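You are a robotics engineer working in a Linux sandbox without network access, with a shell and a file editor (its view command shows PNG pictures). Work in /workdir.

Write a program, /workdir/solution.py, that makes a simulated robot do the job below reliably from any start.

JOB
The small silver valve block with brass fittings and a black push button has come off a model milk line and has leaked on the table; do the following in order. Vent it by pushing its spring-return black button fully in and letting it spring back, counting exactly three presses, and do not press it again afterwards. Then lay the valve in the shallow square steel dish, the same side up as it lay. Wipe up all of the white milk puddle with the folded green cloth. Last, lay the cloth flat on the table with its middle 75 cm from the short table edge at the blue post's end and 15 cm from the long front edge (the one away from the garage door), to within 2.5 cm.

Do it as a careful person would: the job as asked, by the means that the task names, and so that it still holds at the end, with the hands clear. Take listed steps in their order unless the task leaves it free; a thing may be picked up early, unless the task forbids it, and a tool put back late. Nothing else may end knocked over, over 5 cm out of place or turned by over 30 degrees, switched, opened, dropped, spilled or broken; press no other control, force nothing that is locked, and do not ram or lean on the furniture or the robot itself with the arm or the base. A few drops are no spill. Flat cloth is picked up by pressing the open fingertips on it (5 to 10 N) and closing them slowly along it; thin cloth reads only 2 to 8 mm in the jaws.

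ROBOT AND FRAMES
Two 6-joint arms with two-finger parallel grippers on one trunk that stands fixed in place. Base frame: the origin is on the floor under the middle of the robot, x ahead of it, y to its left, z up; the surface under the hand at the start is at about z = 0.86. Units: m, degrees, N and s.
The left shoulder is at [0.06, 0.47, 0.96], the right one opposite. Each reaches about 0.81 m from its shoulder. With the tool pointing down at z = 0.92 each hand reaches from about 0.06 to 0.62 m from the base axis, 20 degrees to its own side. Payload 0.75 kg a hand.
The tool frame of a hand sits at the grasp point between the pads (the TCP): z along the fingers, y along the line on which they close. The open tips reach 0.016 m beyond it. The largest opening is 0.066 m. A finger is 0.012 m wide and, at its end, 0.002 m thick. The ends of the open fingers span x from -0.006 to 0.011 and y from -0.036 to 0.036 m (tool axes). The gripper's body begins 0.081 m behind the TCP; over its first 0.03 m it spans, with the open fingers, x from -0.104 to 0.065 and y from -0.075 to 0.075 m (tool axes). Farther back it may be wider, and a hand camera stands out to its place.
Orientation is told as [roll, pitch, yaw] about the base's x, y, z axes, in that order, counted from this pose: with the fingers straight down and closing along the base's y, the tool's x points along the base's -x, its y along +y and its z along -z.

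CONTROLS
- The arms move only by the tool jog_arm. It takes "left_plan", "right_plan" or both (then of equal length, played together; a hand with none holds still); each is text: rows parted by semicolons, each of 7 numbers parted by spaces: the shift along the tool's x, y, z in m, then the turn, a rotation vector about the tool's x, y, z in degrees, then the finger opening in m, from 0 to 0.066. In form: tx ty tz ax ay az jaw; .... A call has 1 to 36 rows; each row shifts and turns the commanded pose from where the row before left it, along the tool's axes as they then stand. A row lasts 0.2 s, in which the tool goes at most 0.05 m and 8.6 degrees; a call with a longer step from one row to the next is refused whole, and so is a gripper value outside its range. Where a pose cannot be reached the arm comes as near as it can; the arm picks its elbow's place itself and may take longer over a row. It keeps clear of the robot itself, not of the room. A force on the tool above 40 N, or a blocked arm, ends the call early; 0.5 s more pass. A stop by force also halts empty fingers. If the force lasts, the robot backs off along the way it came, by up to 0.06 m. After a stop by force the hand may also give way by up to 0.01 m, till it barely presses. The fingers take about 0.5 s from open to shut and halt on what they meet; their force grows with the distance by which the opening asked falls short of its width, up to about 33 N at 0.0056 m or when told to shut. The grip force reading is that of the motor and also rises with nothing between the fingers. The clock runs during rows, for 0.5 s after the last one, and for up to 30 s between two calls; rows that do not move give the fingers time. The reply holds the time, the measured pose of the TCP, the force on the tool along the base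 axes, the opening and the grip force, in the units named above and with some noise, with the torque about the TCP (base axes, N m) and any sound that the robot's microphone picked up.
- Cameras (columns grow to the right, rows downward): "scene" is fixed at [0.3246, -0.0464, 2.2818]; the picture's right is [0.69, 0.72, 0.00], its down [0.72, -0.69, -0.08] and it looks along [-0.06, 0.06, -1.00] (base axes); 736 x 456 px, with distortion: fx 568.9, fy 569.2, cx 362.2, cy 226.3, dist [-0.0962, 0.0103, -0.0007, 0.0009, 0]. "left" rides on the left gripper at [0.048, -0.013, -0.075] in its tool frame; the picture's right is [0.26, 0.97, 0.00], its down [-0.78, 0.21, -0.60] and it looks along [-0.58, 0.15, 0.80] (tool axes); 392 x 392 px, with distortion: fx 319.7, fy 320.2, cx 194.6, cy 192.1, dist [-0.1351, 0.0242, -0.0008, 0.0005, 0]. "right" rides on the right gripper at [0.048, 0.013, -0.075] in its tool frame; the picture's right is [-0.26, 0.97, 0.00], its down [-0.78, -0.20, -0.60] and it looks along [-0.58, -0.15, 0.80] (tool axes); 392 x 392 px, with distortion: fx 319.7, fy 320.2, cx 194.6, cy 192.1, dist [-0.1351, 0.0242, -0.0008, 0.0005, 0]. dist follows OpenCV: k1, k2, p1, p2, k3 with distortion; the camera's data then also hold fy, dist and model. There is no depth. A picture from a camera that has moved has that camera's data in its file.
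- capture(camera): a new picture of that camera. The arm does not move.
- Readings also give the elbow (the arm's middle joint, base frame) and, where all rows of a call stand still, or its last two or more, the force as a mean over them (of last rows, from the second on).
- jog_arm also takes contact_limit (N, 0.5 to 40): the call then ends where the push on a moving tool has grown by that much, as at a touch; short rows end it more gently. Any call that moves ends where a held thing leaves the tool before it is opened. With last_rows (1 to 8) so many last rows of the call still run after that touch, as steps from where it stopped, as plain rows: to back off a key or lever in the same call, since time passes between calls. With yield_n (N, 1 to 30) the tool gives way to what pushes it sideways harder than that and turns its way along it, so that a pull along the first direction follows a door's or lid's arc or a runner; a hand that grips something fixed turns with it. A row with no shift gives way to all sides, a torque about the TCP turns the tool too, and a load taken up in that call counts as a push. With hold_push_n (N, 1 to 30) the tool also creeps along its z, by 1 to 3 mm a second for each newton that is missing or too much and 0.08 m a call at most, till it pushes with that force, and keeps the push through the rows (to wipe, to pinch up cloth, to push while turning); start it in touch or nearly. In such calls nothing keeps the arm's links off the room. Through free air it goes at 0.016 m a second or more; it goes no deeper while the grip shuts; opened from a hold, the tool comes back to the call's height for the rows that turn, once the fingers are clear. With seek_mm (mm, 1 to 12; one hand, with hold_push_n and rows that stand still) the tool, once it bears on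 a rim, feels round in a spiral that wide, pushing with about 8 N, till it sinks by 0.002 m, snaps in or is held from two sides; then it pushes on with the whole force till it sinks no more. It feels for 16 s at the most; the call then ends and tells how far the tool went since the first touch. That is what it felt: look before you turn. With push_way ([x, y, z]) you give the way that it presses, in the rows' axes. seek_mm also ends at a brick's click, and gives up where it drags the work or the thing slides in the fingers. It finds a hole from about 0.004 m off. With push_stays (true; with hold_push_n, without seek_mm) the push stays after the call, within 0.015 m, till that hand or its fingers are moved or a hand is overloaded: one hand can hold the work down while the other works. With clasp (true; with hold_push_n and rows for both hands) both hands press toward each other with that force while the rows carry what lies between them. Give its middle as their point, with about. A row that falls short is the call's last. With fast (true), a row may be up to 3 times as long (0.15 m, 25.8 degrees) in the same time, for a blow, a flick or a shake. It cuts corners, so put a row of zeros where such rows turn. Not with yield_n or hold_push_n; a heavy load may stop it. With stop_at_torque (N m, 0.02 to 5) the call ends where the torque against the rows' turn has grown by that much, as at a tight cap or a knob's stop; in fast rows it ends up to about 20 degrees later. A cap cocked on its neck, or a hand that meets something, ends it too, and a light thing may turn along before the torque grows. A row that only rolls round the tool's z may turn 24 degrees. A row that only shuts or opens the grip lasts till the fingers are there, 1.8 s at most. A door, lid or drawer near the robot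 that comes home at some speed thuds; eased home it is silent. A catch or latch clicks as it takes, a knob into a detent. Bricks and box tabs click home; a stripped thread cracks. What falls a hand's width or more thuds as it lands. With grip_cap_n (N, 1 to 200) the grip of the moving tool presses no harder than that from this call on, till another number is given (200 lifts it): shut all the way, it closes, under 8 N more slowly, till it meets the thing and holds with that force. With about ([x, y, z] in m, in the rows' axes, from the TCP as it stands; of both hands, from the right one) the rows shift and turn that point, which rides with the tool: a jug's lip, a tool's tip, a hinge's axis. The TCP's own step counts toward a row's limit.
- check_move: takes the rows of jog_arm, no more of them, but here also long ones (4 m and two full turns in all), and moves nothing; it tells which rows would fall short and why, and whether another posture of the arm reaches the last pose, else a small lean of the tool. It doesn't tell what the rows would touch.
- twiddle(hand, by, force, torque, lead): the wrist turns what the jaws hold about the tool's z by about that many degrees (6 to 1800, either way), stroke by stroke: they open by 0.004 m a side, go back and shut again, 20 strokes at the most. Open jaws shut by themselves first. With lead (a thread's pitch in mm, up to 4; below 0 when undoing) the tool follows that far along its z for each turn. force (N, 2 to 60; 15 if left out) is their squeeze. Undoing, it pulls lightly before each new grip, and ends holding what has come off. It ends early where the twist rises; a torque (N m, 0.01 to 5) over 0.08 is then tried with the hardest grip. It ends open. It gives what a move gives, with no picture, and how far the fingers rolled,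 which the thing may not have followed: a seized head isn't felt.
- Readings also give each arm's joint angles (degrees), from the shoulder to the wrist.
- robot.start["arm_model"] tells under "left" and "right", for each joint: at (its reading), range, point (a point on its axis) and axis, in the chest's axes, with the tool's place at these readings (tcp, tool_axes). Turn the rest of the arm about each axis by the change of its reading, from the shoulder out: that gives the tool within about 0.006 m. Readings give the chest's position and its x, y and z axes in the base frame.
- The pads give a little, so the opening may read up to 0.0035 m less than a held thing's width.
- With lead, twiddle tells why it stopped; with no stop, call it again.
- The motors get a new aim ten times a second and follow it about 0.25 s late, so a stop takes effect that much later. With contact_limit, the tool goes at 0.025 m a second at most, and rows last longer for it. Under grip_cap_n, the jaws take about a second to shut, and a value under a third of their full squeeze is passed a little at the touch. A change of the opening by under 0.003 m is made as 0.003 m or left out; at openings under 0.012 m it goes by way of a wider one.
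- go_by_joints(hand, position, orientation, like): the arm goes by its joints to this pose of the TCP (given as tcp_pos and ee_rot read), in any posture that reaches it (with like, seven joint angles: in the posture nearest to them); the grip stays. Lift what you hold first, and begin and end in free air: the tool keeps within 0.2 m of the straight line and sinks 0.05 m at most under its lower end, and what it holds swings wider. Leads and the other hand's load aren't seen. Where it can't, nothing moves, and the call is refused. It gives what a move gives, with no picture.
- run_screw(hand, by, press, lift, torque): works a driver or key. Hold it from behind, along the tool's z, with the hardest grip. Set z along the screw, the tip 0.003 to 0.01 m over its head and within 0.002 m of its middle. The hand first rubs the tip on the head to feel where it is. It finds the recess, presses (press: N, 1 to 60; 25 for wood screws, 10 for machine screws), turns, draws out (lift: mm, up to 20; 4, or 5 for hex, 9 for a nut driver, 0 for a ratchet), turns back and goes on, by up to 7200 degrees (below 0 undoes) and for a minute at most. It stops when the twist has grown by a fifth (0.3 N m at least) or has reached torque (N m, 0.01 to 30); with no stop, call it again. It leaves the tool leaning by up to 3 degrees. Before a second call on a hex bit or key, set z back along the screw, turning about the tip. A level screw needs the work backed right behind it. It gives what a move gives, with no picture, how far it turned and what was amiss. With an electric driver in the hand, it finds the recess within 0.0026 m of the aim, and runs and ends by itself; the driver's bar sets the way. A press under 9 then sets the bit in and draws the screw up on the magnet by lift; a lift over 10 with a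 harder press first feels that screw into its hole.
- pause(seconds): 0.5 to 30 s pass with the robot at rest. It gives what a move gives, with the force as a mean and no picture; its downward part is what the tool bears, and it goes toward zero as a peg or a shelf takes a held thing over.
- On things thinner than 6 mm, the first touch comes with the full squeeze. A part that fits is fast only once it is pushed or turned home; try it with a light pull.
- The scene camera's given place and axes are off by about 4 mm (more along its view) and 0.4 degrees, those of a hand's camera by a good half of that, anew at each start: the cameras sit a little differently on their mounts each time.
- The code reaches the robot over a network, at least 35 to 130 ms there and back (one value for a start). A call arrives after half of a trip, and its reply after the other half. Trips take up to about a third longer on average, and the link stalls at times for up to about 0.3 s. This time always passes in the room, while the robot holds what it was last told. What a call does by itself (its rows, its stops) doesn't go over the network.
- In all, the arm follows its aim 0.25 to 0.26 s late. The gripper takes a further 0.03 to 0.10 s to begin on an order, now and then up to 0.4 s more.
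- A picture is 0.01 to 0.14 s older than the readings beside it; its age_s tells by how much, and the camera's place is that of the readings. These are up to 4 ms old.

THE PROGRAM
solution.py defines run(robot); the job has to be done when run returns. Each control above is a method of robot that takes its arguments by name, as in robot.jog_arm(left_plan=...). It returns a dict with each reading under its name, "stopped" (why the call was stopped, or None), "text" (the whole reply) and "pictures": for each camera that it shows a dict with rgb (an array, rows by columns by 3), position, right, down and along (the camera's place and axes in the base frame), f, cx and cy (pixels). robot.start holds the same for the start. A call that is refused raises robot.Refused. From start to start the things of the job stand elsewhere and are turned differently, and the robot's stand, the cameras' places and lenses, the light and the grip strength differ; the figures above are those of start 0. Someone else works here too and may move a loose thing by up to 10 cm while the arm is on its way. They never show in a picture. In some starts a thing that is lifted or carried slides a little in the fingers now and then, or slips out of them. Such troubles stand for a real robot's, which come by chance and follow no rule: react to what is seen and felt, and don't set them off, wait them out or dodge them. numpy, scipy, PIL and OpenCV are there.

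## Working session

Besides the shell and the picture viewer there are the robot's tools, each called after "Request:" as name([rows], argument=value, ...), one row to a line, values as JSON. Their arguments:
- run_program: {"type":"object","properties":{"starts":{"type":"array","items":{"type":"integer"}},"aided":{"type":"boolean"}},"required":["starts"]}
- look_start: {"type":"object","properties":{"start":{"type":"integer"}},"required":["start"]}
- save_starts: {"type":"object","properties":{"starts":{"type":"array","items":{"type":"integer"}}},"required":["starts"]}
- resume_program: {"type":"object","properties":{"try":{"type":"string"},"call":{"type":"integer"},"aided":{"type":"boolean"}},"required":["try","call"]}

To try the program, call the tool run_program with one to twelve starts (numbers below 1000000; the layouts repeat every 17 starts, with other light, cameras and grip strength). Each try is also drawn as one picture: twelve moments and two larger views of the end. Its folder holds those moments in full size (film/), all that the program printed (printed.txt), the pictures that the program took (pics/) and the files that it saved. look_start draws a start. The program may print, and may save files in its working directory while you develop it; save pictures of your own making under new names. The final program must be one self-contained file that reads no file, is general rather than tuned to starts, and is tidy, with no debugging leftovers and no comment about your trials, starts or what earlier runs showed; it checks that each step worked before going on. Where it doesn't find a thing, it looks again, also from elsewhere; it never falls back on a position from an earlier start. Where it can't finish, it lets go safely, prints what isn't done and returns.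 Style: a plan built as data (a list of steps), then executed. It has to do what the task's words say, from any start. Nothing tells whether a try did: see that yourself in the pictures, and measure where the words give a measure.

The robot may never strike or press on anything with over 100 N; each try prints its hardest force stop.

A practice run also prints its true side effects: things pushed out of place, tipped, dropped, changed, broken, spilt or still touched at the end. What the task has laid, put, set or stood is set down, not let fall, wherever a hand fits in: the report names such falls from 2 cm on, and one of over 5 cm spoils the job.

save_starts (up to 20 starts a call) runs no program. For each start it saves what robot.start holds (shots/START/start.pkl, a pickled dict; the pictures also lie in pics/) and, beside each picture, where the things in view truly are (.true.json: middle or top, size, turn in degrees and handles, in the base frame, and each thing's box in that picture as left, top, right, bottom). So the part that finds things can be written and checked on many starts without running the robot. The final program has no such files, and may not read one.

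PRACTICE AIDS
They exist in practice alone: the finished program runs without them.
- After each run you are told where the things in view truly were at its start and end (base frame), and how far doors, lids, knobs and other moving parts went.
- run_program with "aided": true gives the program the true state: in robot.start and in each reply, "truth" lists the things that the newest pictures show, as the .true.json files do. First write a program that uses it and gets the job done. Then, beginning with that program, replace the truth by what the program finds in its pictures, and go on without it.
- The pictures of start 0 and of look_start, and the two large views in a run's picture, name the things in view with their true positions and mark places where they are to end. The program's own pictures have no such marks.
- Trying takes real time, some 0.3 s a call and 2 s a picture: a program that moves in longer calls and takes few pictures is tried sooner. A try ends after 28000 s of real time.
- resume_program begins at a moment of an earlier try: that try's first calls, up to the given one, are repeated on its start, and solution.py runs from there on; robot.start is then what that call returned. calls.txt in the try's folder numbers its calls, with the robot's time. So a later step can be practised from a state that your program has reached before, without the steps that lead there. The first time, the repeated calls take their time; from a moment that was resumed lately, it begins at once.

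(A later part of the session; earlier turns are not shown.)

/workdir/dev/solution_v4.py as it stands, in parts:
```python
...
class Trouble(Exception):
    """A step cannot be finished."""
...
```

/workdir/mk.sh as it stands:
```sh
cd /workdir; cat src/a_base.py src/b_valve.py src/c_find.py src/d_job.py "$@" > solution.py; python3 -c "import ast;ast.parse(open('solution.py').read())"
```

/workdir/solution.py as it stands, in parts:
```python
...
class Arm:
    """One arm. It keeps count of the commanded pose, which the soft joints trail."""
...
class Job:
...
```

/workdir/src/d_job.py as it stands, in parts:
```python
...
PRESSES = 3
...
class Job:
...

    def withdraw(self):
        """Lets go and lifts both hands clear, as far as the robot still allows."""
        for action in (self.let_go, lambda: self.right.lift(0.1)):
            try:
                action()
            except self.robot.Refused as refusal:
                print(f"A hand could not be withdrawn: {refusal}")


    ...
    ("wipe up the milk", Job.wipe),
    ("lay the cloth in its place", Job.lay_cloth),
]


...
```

View /tmp/a.png

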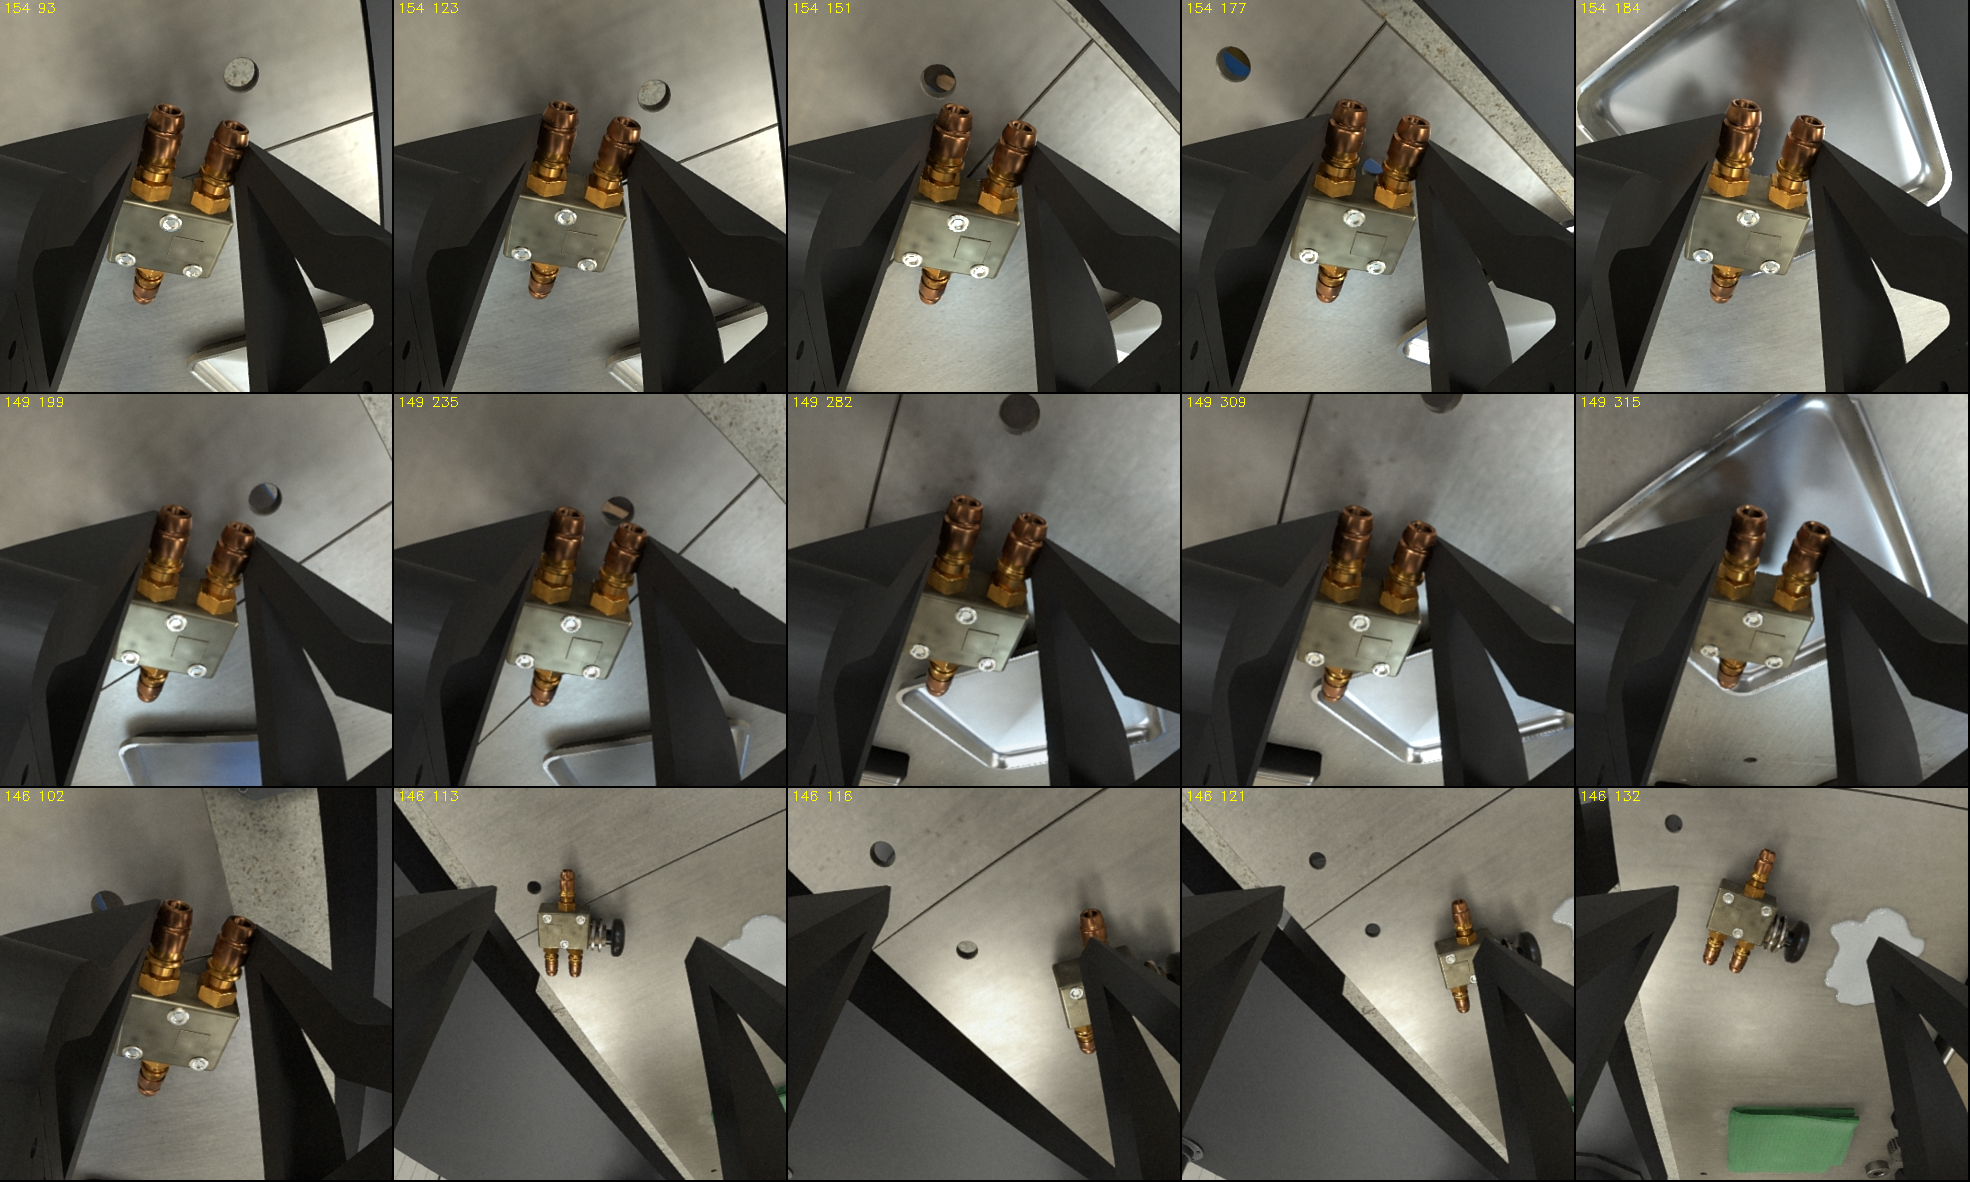

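```bash
cd /workdir && cat > dev/x_heard.py <<'E'


_play, _run = Arm.play, run


def play(self, rows, push=None):
    before = self.width
    result = _play(self, rows, push)
    heard = [line for line in self.reply["text"].splitlines() if "heard" in line]
    if heard or self.reply["stopped"] or (self.jaw == 0 and abs(before - self.width) > 0.003):
        print("t", self.reply["t"], self.side, "width %.4f -> %.4f" % (before, self.width), "grip",
              self.reply[self.side + "_gripper_force"], "tcp", np.round(self.position, 3), self.reply["stopped"], heard)
    return result


Arm.play = play
_init, JOBS = Job.__init__, []


def init(self, robot):
    _init(self, robot)
    JOBS.append(self)


Job.__init__ = init


def run(robot):
    _run(robot)
    print("clicks in all", JOBS[0].left.clicks + JOBS[0].right.clicks)
E
sh mk.sh dev/x_heard.py && tail -5 solution.py
```

```text
def run(robot):
    _run(robot)
    print("clicks in all", JOBS[0].left.clicks + JOBS[0].right.clicks)
```

Request:
run_program(starts=[149,154])

```text
start 149: the program ran to its end; ended at 357 s after 237 calls; force stops 0; side effects: none; picture: runs/053_start149/film.png
truly, at the start (base frame, m): black valve button middle [0.321, -0.004, 0.876], slid to -0.0 (shut 0.0, open 0.004); push-button air valve middle [0.291, 0.015, 0.874], turned 66.0 degrees; weigh dish top [0.407, 0.222, 0.864], turned -128.0 degrees; folded cleaning cloth middle [0.321, -0.206, 0.87], turned -61.0 degrees; table front strip top [0.375, -0.17, 0.86], turned -90.0 degrees; square weighing dish middle [0.407, 0.222, 0.866], turned -128.0 degrees; steel spur gear middle [0.575, -0.305, 0.874], turned -90.0 degrees; set-screw shaft collar middle [0.55, -0.38, 0.867], turned -90.0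 degrees; bearing inner ring middle [0.671, 0.263, 0.892], turned to 0.0 degrees (shut 0.0, open 360.0); black pillow block bearing middle [0.673, 0.263, 0.893], turned -90.0 degrees; scrubbing brush middle [0.665, -0.315, 0.877], turned -8.0 degrees
truly, at the end (base frame, m): black valve button middle [0.447, 0.221, 0.88], slid to -0.0 (shut 0.0, open 0.004); push-button air valve middle [0.411, 0.223, 0.878], turned 95.0 degrees; weigh dish top [0.4, 0.224, 0.864], turned -129.0 degrees; folded cleaning cloth middle [0.389, -0.128, 0.87], turned -90.0 degrees; table front strip top [0.375, -0.17, 0.86], turned -90.0 degrees
truly, parts that move: black valve button slides from 0 (shut) to 4 (open) mm: -0 at the start, -0 to 4 on the way, -0 at the end; bearing inner ring turns from 0 (shut) to 360 (open) degrees: 0 at the start, 0 to 0 on the way, 0 at the end; long puller jaw turns from -4 (shut) to 45 (open) degrees: -0 at the start, -0 to -0 on the way, -0 at the end; short puller jaw turns from -4 (shut) to 45 (open) degrees: -0 at the start, -0 to -0 on the way, -0 at the end; grease gun nozzle slides from 0 (shut) to 14 (open) mm: -0 at the start, -0 to -0 on the way, -0 at the end
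Done: look over the table.
t 49.7 left width 0.0499 -> 0.0299 grip 32.2 tcp [ 0.265 -0.016  0.884] None []
t 106.1 left width 0.0660 -> 0.0502 grip 32.6 tcp [0.369 0.076 0.883] None ['heard: click']
t 139.0 left width 0.0660 -> 0.0491 grip 32.6 tcp [0.365 0.077 0.885] None ['heard: click']
t 158.8 left width 0.0660 -> 0.0502 grip 32.7 tcp [0.358 0.078 0.882] None ['heard: click']
Done: press the button three times.
t 198.1 left width 0.0499 -> 0.0299 grip 32.9 tcp [0.305 0.064 0.884] None []
Done: lay the valve in the dish.
Done: wipe up the milk.
Done: lay the cloth in its place.
clicks in all 3

start 154: the program ran to its end; ended at 282 s after 172 calls; force stops 0; side effects: none; picture: runs/053_start154/film.png
truly, at the start (base frame, m): black valve button middle [0.325, 0.094, 0.876], slid to -0.0 (shut 0.0, open 0.004); push-button air valve middle [0.291, 0.106, 0.874], turned 79.0 degrees; weigh dish top [0.245, 0.276, 0.864], turned 5.0 degrees; folded cleaning cloth middle [0.317, -0.261, 0.87], turned -78.0 degrees; table front strip top [0.325, -0.17, 0.86], turned -90.0 degrees; square weighing dish middle [0.245, 0.276, 0.866], turned 5.0 degrees; steel spur gear middle [0.525, -0.305, 0.874], turned -90.0 degrees; set-screw shaft collar middle [0.5, -0.38, 0.867], turned -90.0 degrees; bearing inner ring middle [0.621, 0.263, 0.892], turned to 0.0 degrees (shut 0.0, open 360.0); black pillow block bearing middle [0.623, 0.263, 0.893], turned -90.0 degrees; scrubbing brush middle [0.615, -0.315, 0.877], turned -8.0 degrees; push-type grease gun middle [0.622, -0.405, 0.879], turned 2.0 degrees; dark v-belt sheave middle [0.604, 0.402, 0.872], turned -90.0 degrees; tin with rust-guard oil middle [0.515, -0.495, 0.882], turned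 -90.0 degrees
truly, at the end (base frame, m): black valve button middle [0.277, 0.254, 0.88], slid to -0.0 (shut 0.0, open 0.004); push-button air valve middle [0.253, 0.28, 0.878], turned 51.0 degrees; weigh dish top [0.245, 0.276, 0.864], turned 5.0 degrees; folded cleaning cloth middle [0.344, -0.13, 0.87], turned -90.0 degrees; table front strip top [0.325, -0.17, 0.86], turned -90.0 degrees
truly, parts that move: black valve button slides from 0 (shut) to 4 (open) mm: -0 at the start, -0 to 4 on the way, -0 at the end; bearing inner ring turns from 0 (shut) to 360 (open) degrees: 0 at the start, 0 to 0 on the way, 0 at the end; grease gun nozzle slides from 0 (shut) to 14 (open) mm: -0 at the start, -0 to -0 on the way, -0 at the end
Done: look over the table.
t 52.2 left width 0.0661 -> 0.0490 grip 27.5 tcp [0.256 0.053 0.883] None ['heard: click']
t 70.8 left width 0.0661 -> 0.0498 grip 27.0 tcp [0.253 0.052 0.882] None ['heard: click']
t 89.4 left width 0.0658 -> 0.0493 grip 27.6 tcp [0.25  0.051 0.882] None ['heard: click']
Done: press the button three times.
t 118.7 left width 0.0501 -> 0.0302 grip 26.2 tcp [0.215 0.013 0.884] None []
Done: lay the valve in the dish.
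Done: wipe up the milk.
Done: lay the cloth in its place.
clicks in all 3
```

```bash
cd /workdir && cat > solution.py <<'E'
def run(robot):
    print(robot.start["stopped"], robot.start["left_gripper_width"], robot.start["left_tcp_pos"])
    print([line for line in robot.start["text"].splitlines() if not line.startswith(("left_", "right_", "chest"))])
E
python3 - <<'E'
import glob
for r,ns in (('052_start154',[93,123,151]),('052_start149',[199,235,282])):
    calls=[l.split() for l in open('/workdir/runs/%s/calls.txt'%r)]
    caps=[int(c[0]) for c in calls if c[3]=='capture']
    pics=[p.split('/')[-1] for p in sorted(glob.glob('/workdir/runs/%s/pics/*.png'%r)) if not p.split('/')[-1].startswith('000')]
    print(r,len(caps),len(pics))
    m={int(p[:3]):c for p,c in zip(pics,caps)}
    for n in ns:
        c=m[n]; print(n,[(x[0],x[1],x[3][0]) for x in calls[c-1:c+9]])
E
```

```text
052_start154 46 46
93 [('76', '104.1', 'c'), ('77', '106.3', 'j'), ('78', '108.7', 'j'), ('79', '111.3', 'j'), ('80', '112.9', 'j'), ('81', '113.9', 'j'), ('82', '115.5', 'j'), ('83', '116.6', 'j'), ('84', '118.4', 'j'), ('85', '118.5', 'c')]
123 [('102', '138.2', 'c'), ('103', '140.3', 'j'), ('104', '141.9', 'j'), ('105', '143.7', 'j'), ('106', '146.4', 'j'), ('107', '147.8', 'j'), ('108', '148.8', 'j'), ('109', '150.3', 'j'), ('110', '151.5', 'j'), ('111', '153.3', 'j')]
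151 [('126', '171.0', 'c'), ('127', '173.1', 'j'), ('128', '174.7', 'j'), ('129', '177.2', 'j'), ('130', '179.2', 'j'), ('131', '180.6', 'j'), ('132', '181.6', 'j'), ('133', '183.1', 'j'), ('134', '184.3', 'j'), ('135', '186.1', 'j')]
052_start149 64 64
199 [('170', '213.0', 'c'), ('171', '215.1', 'j'), ('172', '216.1', 'j'), ('173', '218.2', 'j'), ('174', '219.6', 'j'), ('175', '220.8', 'j'), ('176', '222.3', 'j'), ('177', '223.5', 'j'), ('178', '225.2', 'j'), ('179', '226.2', 'j')]
235 [('203', '251.0', 'c'), ('204', '253.2', 'j'), ('205', '254.8', 'j'), ('206', '258.4', 'j'), ('207', '260.4', 'j'), ('208', '261.7', 'j'), ('209', '262.9', 'j'), ('210', '264.6', 'j'), ('211', '265.6', 'j'), ('212', '265.7', 'c')]
282 [('246', '310.5', 'c'), ('247', '312.6', 'j'), ('248', '314.0', 'j'), ('249', '316.2', 'j'), ('250', '318.6', 'j'), ('251', '320.2', 'j'), ('252', '321.3', 'j'), ('253', '323.2', 'j'), ('254', '324.2', 'j'), ('255', '324.3', 'c')]
```

Request:
resume_program(try="052_start154", call=78)

```text
start 154: the program ran to its end; ended at 109 s after 0 calls; force stops 0; side effects: folded cloth was laid on the spill, not wiped over it; picture: runs/054_start154/film.png
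truly, at the start (base frame, m): black valve button middle [0.325, 0.094, 0.876], slid to -0.0 (shut 0.0, open 0.004); push-button air valve middle [0.291, 0.106, 0.874], turned 79.0 degrees; weigh dish top [0.245, 0.276, 0.864], turned 5.0 degrees; folded cleaning cloth middle [0.317, -0.261, 0.87], turned -78.0 degrees; table front strip top [0.325, -0.17, 0.86], turned -90.0 degrees; square weighing dish middle [0.245, 0.276, 0.866], turned 5.0 degrees; steel spur gear middle [0.525, -0.305, 0.874], turned -90.0 degrees; set-screw shaft collar middle [0.5, -0.38, 0.867], turned -90.0 degrees; bearing inner ring middle [0.621, 0.263, 0.892], turned to 0.0 degrees (shut 0.0, open 360.0); black pillow block bearing middle [0.623, 0.263, 0.893], turned -90.0 degrees; scrubbing brush middle [0.615, -0.315, 0.877], turned -8.0 degrees; push-type grease gun middle [0.622, -0.405, 0.879], turned 2.0 degrees; dark v-belt sheave middle [0.604, 0.402, 0.872], turned -90.0 degrees; tin with rust-guard oil middle [0.515, -0.495, 0.882], turned -90.0 degrees
truly, at the end (base frame, m): black valve button middle [0.307, 0.076, 0.876], slid to -0.0 (shut 0.0, open 0.004); push-button air valve middle [0.283, 0.102, 0.874], turned 50.0 degrees; folded cleaning cloth middle [0.317, -0.261, 0.87], turned -78.0 degrees; table front strip top [0.325, -0.17, 0.86], turned -90.0 degrees; square weighing dish middle [0.245, 0.276, 0.866], turned 5.0 degrees; bearing inner ring middle [0.621, 0.263, 0.892], turned to 0.0 degrees (shut 0.0, open 360.0); black pillow block bearing middle [0.623, 0.263, 0.893], turned -90.0 degrees
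truly, parts that move: black valve button slides from 0 (shut) to 4 (open) mm: -0 at the start, -0 to 4 on the way, -0 at the end; bearing inner ring turns from 0 (shut) to 360 (open) degrees: 0 at the start, 0 to 0 on the way, 0 at the end
stopped in row 5 (left hand): the held thing left the tool; the commanded pose is now the measured one 0.0 [0.2545, 0.0951, 0.9137]
['t: 108.7', "left joints allow a turn about the tool's z of: [280.0, -60.0]", 'stopped in row 5 (left hand): the held thing left the tool; the commanded pose is now the measured one']
```

Request:
resume_program(try="052_start154", call=105)

```text
start 154: the program ran to its end; ended at 146 s after 0 calls; force stops 0; side effects: air valve is still touched; folded cloth was laid on the spill, not wiped over it; picture: runs/055_start154/film.png
truly, at the start (base frame, m): black valve button middle [0.325, 0.094, 0.876], slid to -0.0 (shut 0.0, open 0.004); push-button air valve middle [0.291, 0.106, 0.874], turned 79.0 degrees; weigh dish top [0.245, 0.276, 0.864], turned 5.0 degrees; folded cleaning cloth middle [0.317, -0.261, 0.87], turned -78.0 degrees; table front strip top [0.325, -0.17, 0.86], turned -90.0 degrees; square weighing dish middle [0.245, 0.276, 0.866], turned 5.0 degrees; steel spur gear middle [0.525, -0.305, 0.874], turned -90.0 degrees; set-screw shaft collar middle [0.5, -0.38, 0.867], turned -90.0 degrees; bearing inner ring middle [0.621, 0.263, 0.892], turned to 0.0 degrees (shut 0.0, open 360.0); black pillow block bearing middle [0.623, 0.263, 0.893], turned -90.0 degrees; scrubbing brush middle [0.615, -0.315, 0.877], turned -8.0 degrees; push-type grease gun middle [0.622, -0.405, 0.879], turned 2.0 degrees; dark v-belt sheave middle [0.604, 0.402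, 0.872], turned -90.0 degrees; tin with rust-guard oil middle [0.515, -0.495, 0.882], turned -90.0 degrees
truly, at the end (base frame, m): black valve button middle [0.301, 0.253, 0.917], slid to -0.0 (shut 0.0, open 0.004); push-button air valve middle [0.277, 0.28, 0.913], turned 49.0 degrees; folded cleaning cloth middle [0.317, -0.261, 0.87], turned -78.0 degrees; table front strip top [0.325, -0.17, 0.86], turned -90.0 degrees; square weighing dish middle [0.245, 0.276, 0.866], turned 5.0 degrees; bearing inner ring middle [0.621, 0.263, 0.892], turned to 0.0 degrees (shut 0.0, open 360.0); black pillow block bearing middle [0.623, 0.263, 0.893], turned -90.0 degrees; dark v-belt sheave middle [0.604, 0.402, 0.872], turned -90.0 degrees; polished stepped shaft middle [0.672, 0.377, 0.873], turned -90.0 degrees
truly, parts that move: black valve button slides from 0 (shut) to 4 (open) mm: -0 at the start, -0 to -0 on the way, -0 at the end; bearing inner ring turns from 0 (shut) to 360 (open) degrees: 0 at the start, 0 to 0 on the way, 0 at the end
None 0.0302 [0.2534, 0.2623, 0.9241]
['t: 146.2', "left joints allow a turn about the tool's z of: [260.0, -80.0]"]
```

Request:
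resume_program(try="052_start154", call=129)

```text
start 154: the program ran to its end; ended at 180 s after 0 calls; force stops 0; side effects: air valve was dropped, not set down; folded cloth was laid on the spill, not wiped over it; push-button air valve was let fall 5 cm into its place; picture: runs/056_start154/film.png
truly, at the start (base frame, m): black valve button middle [0.325, 0.094, 0.876], slid to -0.0 (shut 0.0, open 0.004); push-button air valve middle [0.291, 0.106, 0.874], turned 79.0 degrees; weigh dish top [0.245, 0.276, 0.864], turned 5.0 degrees; folded cleaning cloth middle [0.317, -0.261, 0.87], turned -78.0 degrees; table front strip top [0.325, -0.17, 0.86], turned -90.0 degrees; square weighing dish middle [0.245, 0.276, 0.866], turned 5.0 degrees; steel spur gear middle [0.525, -0.305, 0.874], turned -90.0 degrees; set-screw shaft collar middle [0.5, -0.38, 0.867], turned -90.0 degrees; bearing inner ring middle [0.621, 0.263, 0.892], turned to 0.0 degrees (shut 0.0, open 360.0); black pillow block bearing middle [0.623, 0.263, 0.893], turned -90.0 degrees; scrubbing brush middle [0.615, -0.315, 0.877], turned -8.0 degrees; push-type grease gun middle [0.622, -0.405, 0.879], turned 2.0 degrees; dark v-belt sheave middle [0.604, 0.402, 0.872], turned -90.0 degrees; tin with rust-guard oil middle [0.515, -0.495, 0.882], turned -90.0 degrees
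truly, at the end (base frame, m): black valve button middle [0.3, 0.23, 0.881], slid to -0.0 (shut 0.0, open 0.004); push-button air valve middle [0.283, 0.261, 0.879], turned 36.0 degrees; weigh dish top [0.251, 0.271, 0.864], turned 6.0 degrees; folded cleaning cloth middle [0.317, -0.261, 0.87], turned -78.0 degrees; table front strip top [0.325, -0.17, 0.86], turned -90.0 degrees; square weighing dish middle [0.251, 0.271, 0.866], turned 6.0 degrees; dark v-belt sheave middle [0.604, 0.402, 0.872], turned -90.0 degrees; bearing inner ring middle [0.621, 0.263, 0.892], turned to 0.0 degrees (shut 0.0, open 360.0); black pillow block bearing middle [0.623, 0.263, 0.893], turned -90.0 degrees; polished stepped shaft middle [0.672, 0.377, 0.873], turned -90.0 degrees
truly, parts that move: black valve button slides from 0 (shut) to 4 (open) mm: -0 at the start, -0 to -0 on the way, -0 at the end; bearing inner ring turns from 0 (shut) to 360 (open) degrees: 0 at the start, 0 to 0 on the way, 0 at the end
None 0.0 [0.2447, 0.4055, 0.9258]
['t: 179.7', "left joints allow a turn about the tool's z of: [230.0, -110.0]"]
```

Request:
resume_program(try="052_start149", call=173)

```text
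start 149: the program ran to its end; ended at 218 s after 0 calls; force stops 0; side effects: folded cloth was laid on the spill, not wiped over it; picture: runs/057_start149/film.png
truly, at the start (base frame, m): black valve button middle [0.321, -0.004, 0.876], slid to -0.0 (shut 0.0, open 0.004); push-button air valve middle [0.291, 0.015, 0.874], turned 66.0 degrees; weigh dish top [0.407, 0.222, 0.864], turned -128.0 degrees; folded cleaning cloth middle [0.321, -0.206, 0.87], turned -61.0 degrees; table front strip top [0.375, -0.17, 0.86], turned -90.0 degrees; square weighing dish middle [0.407, 0.222, 0.866], turned -128.0 degrees; steel spur gear middle [0.575, -0.305, 0.874], turned -90.0 degrees; set-screw shaft collar middle [0.55, -0.38, 0.867], turned -90.0 degrees; bearing inner ring middle [0.671, 0.263, 0.892], turned to 0.0 degrees (shut 0.0, open 360.0); black pillow block bearing middle [0.673, 0.263, 0.893], turned -90.0 degrees; scrubbing brush middle [0.665, -0.315, 0.877], turned -8.0 degrees
truly, at the end (base frame, m): black valve button middle [0.334, 0.052, 0.876], slid to -0.0 (shut 0.0, open 0.004); weigh dish top [0.407, 0.222, 0.864], turned -128.0 degrees; folded cleaning cloth middle [0.321, -0.206, 0.87], turned -61.0 degrees; table front strip top [0.375, -0.17, 0.86], turned -90.0 degrees; square weighing dish middle [0.407, 0.222, 0.866], turned -128.0 degrees; bearing inner ring middle [0.671, 0.263, 0.892], turned to 0.0 degrees (shut 0.0, open 360.0); black pillow block bearing middle [0.673, 0.263, 0.893], turned -90.0 degrees
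truly, parts that move: black valve button slides from 0 (shut) to 4 (open) mm: -0 at the start, -0 to 4 on the way, -0 at the end; bearing inner ring turns from 0 (shut) to 360 (open) degrees: 0 at the start, 0 to 0 on the way, 0 at the end
None 0.014 [0.3023, 0.0715, 0.9148]
['t: 218.2', "left joints allow a turn about the tool's z of: [260.0, -80.0]"]
```

Request:
resume_program(try="052_start149", call=206)

```text
start 149: the program ran to its end; ended at 259 s after 0 calls; force stops 0; side effects: air valve is still touched; folded cloth was laid on the spill, not wiped over it; picture: runs/058_start149/film.png
truly, at the start (base frame, m): black valve button middle [0.321, -0.004, 0.876], slid to -0.0 (shut 0.0, open 0.004); push-button air valve middle [0.291, 0.015, 0.874], turned 66.0 degrees; weigh dish top [0.407, 0.222, 0.864], turned -128.0 degrees; folded cleaning cloth middle [0.321, -0.206, 0.87], turned -61.0 degrees; table front strip top [0.375, -0.17, 0.86], turned -90.0 degrees; square weighing dish middle [0.407, 0.222, 0.866], turned -128.0 degrees; steel spur gear middle [0.575, -0.305, 0.874], turned -90.0 degrees; set-screw shaft collar middle [0.55, -0.38, 0.867], turned -90.0 degrees; bearing inner ring middle [0.671, 0.263, 0.892], turned to 0.0 degrees (shut 0.0, open 360.0); black pillow block bearing middle [0.673, 0.263, 0.893], turned -90.0 degrees; scrubbing brush middle [0.665, -0.315, 0.877], turned -8.0 degrees
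truly, at the end (base frame, m): black valve button middle [0.396, 0.165, 0.907], slid to -0.0 (shut 0.0, open 0.004); push-button air valve middle [0.398, 0.2, 0.904], turned 4.0 degrees; folded cleaning cloth middle [0.321, -0.206, 0.87], turned -61.0 degrees; table front strip top [0.375, -0.17, 0.86], turned -90.0 degrees; square weighing dish middle [0.407, 0.222, 0.866], turned -128.0 degrees; bearing inner ring middle [0.671, 0.263, 0.892], turned to 0.0 degrees (shut 0.0, open 360.0); black pillow block bearing middle [0.673, 0.263, 0.893], turned -90.0 degrees; dark v-belt sheave middle [0.654, 0.402, 0.872], turned -90.0 degrees; polished stepped shaft middle [0.722, 0.377, 0.873], turned -90.0 degrees; split coupling cover middle [0.66, 0.526, 0.892], turned -90.0 degrees
truly, parts that move: black valve button slides from 0 (shut) to 4 (open) mm: -0 at the start, -0 to -0 on the way, -0 at the end; bearing inner ring turns from 0 (shut) to 360 (open) degrees: 0 at the start, 0 to 0 on the way, 0 at the end
None 0.0299 [0.3624, 0.2, 0.9169]
['t: 258.6', "left joints allow a turn about the tool's z of: [210.0, -130.0]"]
```

Request:
resume_program(try="052_start149", call=249)

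```text
start 149: the program ran to its end; ended at 317 s after 0 calls; force stops 0; side effects: folded cloth was laid on the spill, not wiped over it; push-button air valve was let fall 2 cm into its place; picture: runs/059_start149/film.png
truly, at the start (base frame, m): black valve button middle [0.321, -0.004, 0.876], slid to -0.0 (shut 0.0, open 0.004); push-button air valve middle [0.291, 0.015, 0.874], turned 66.0 degrees; weigh dish top [0.407, 0.222, 0.864], turned -128.0 degrees; folded cleaning cloth middle [0.321, -0.206, 0.87], turned -61.0 degrees; table front strip top [0.375, -0.17, 0.86], turned -90.0 degrees; square weighing dish middle [0.407, 0.222, 0.866], turned -128.0 degrees; steel spur gear middle [0.575, -0.305, 0.874], turned -90.0 degrees; set-screw shaft collar middle [0.55, -0.38, 0.867], turned -90.0 degrees; bearing inner ring middle [0.671, 0.263, 0.892], turned to 0.0 degrees (shut 0.0, open 360.0); black pillow block bearing middle [0.673, 0.263, 0.893], turned -90.0 degrees; scrubbing brush middle [0.665, -0.315, 0.877], turned -8.0 degrees
truly, at the end (base frame, m): push-button air valve middle [0.405, 0.189, 0.879], turned 27.0 degrees; weigh dish top [0.407, 0.221, 0.864], turned -128.0 degrees; folded cleaning cloth middle [0.321, -0.206, 0.87], turned -61.0 degrees; table front strip top [0.375, -0.17, 0.86], turned -90.0 degrees; square weighing dish middle [0.407, 0.221, 0.866], turned -128.0 degrees; bearing inner ring middle [0.671, 0.263, 0.892], turned to 0.0 degrees (shut 0.0, open 360.0); black pillow block bearing middle [0.673, 0.263, 0.893], turned -90.0 degrees; dark v-belt sheave middle [0.654, 0.402, 0.872], turned -90.0 degrees; polished stepped shaft middle [0.722, 0.377, 0.873], turned -90.0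 degrees; split coupling cover middle [0.66, 0.526, 0.892], turned -90.0 degrees; long puller jaw middle [0.778, 0.385, 0.868], turned to -0.0 degrees (shut -4.0, open 45.0); corroded stub shaft middle [0.815, 0.189, 0.874], turned -90.0 degrees; short puller jaw middle [0.799, 0.353, 0.868], turned to -0.0 degrees (shut -4.0, open 45.0)
truly, parts that move: black valve button slides from 0 (shut) to 4 (open) mm: -0 at the start, -0 to -0 on the way, -0 at the end; bearing inner ring turns from 0 (shut) to 360 (open) degrees: 0 at the start, 0 to 0 on the way, 0 at the end; long puller jaw turns from -4 (shut) to 45 (open) degrees: -0 at the start, -0 to -0 on the way, -0 at the end; short puller jaw turns from -4 (shut) to 45 (open) degrees: -0 at the start, -0 to -0 on the way, -0 at the end
None 0.0 [0.3781, 0.2088, 0.937]
['t: 316.7', "left joints allow a turn about the tool's z of: [220.0, -120.0]"]
```

```bash
cd /workdir && python3 - <<'E'
p='src/d_job.py'
s=open(p).read()
s=s.replace('''    def withdraw(self):
''','''    # ------------------------------------------------------------ the end

    def check_clicks(self):
        clicks = self.left.clicks + self.right.clicks
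        if clicks != PRESSES:
            raise Trouble(f"{clicks} clicks were heard in all")

    def withdraw(self):
''')
s=s.replace('''    ("lay the cloth in its place", Job.lay_cloth),
''','''    ("lay the cloth in its place", Job.lay_cloth),
    ("leave the button alone but for the three presses", Job.check_clicks),
''')
open(p,'w').write(s)
E
sh mk.sh && diff dev/solution_v4.py solution.py; cp solution.py dev/solution_v5.py; md5sum solution.py
```

```text
986a987,993
>     # ------------------------------------------------------------ the end
> 
>     def check_clicks(self):
>         clicks = self.left.clicks + self.right.clicks
>         if clicks != PRESSES:
>             raise Trouble(f"{clicks} clicks were heard in all")
> 
1001a1009
>     ("leave the button alone but for the three presses", Job.check_clicks),
cba383218f22725e9384ea08f58cb5dd  solution.py
```

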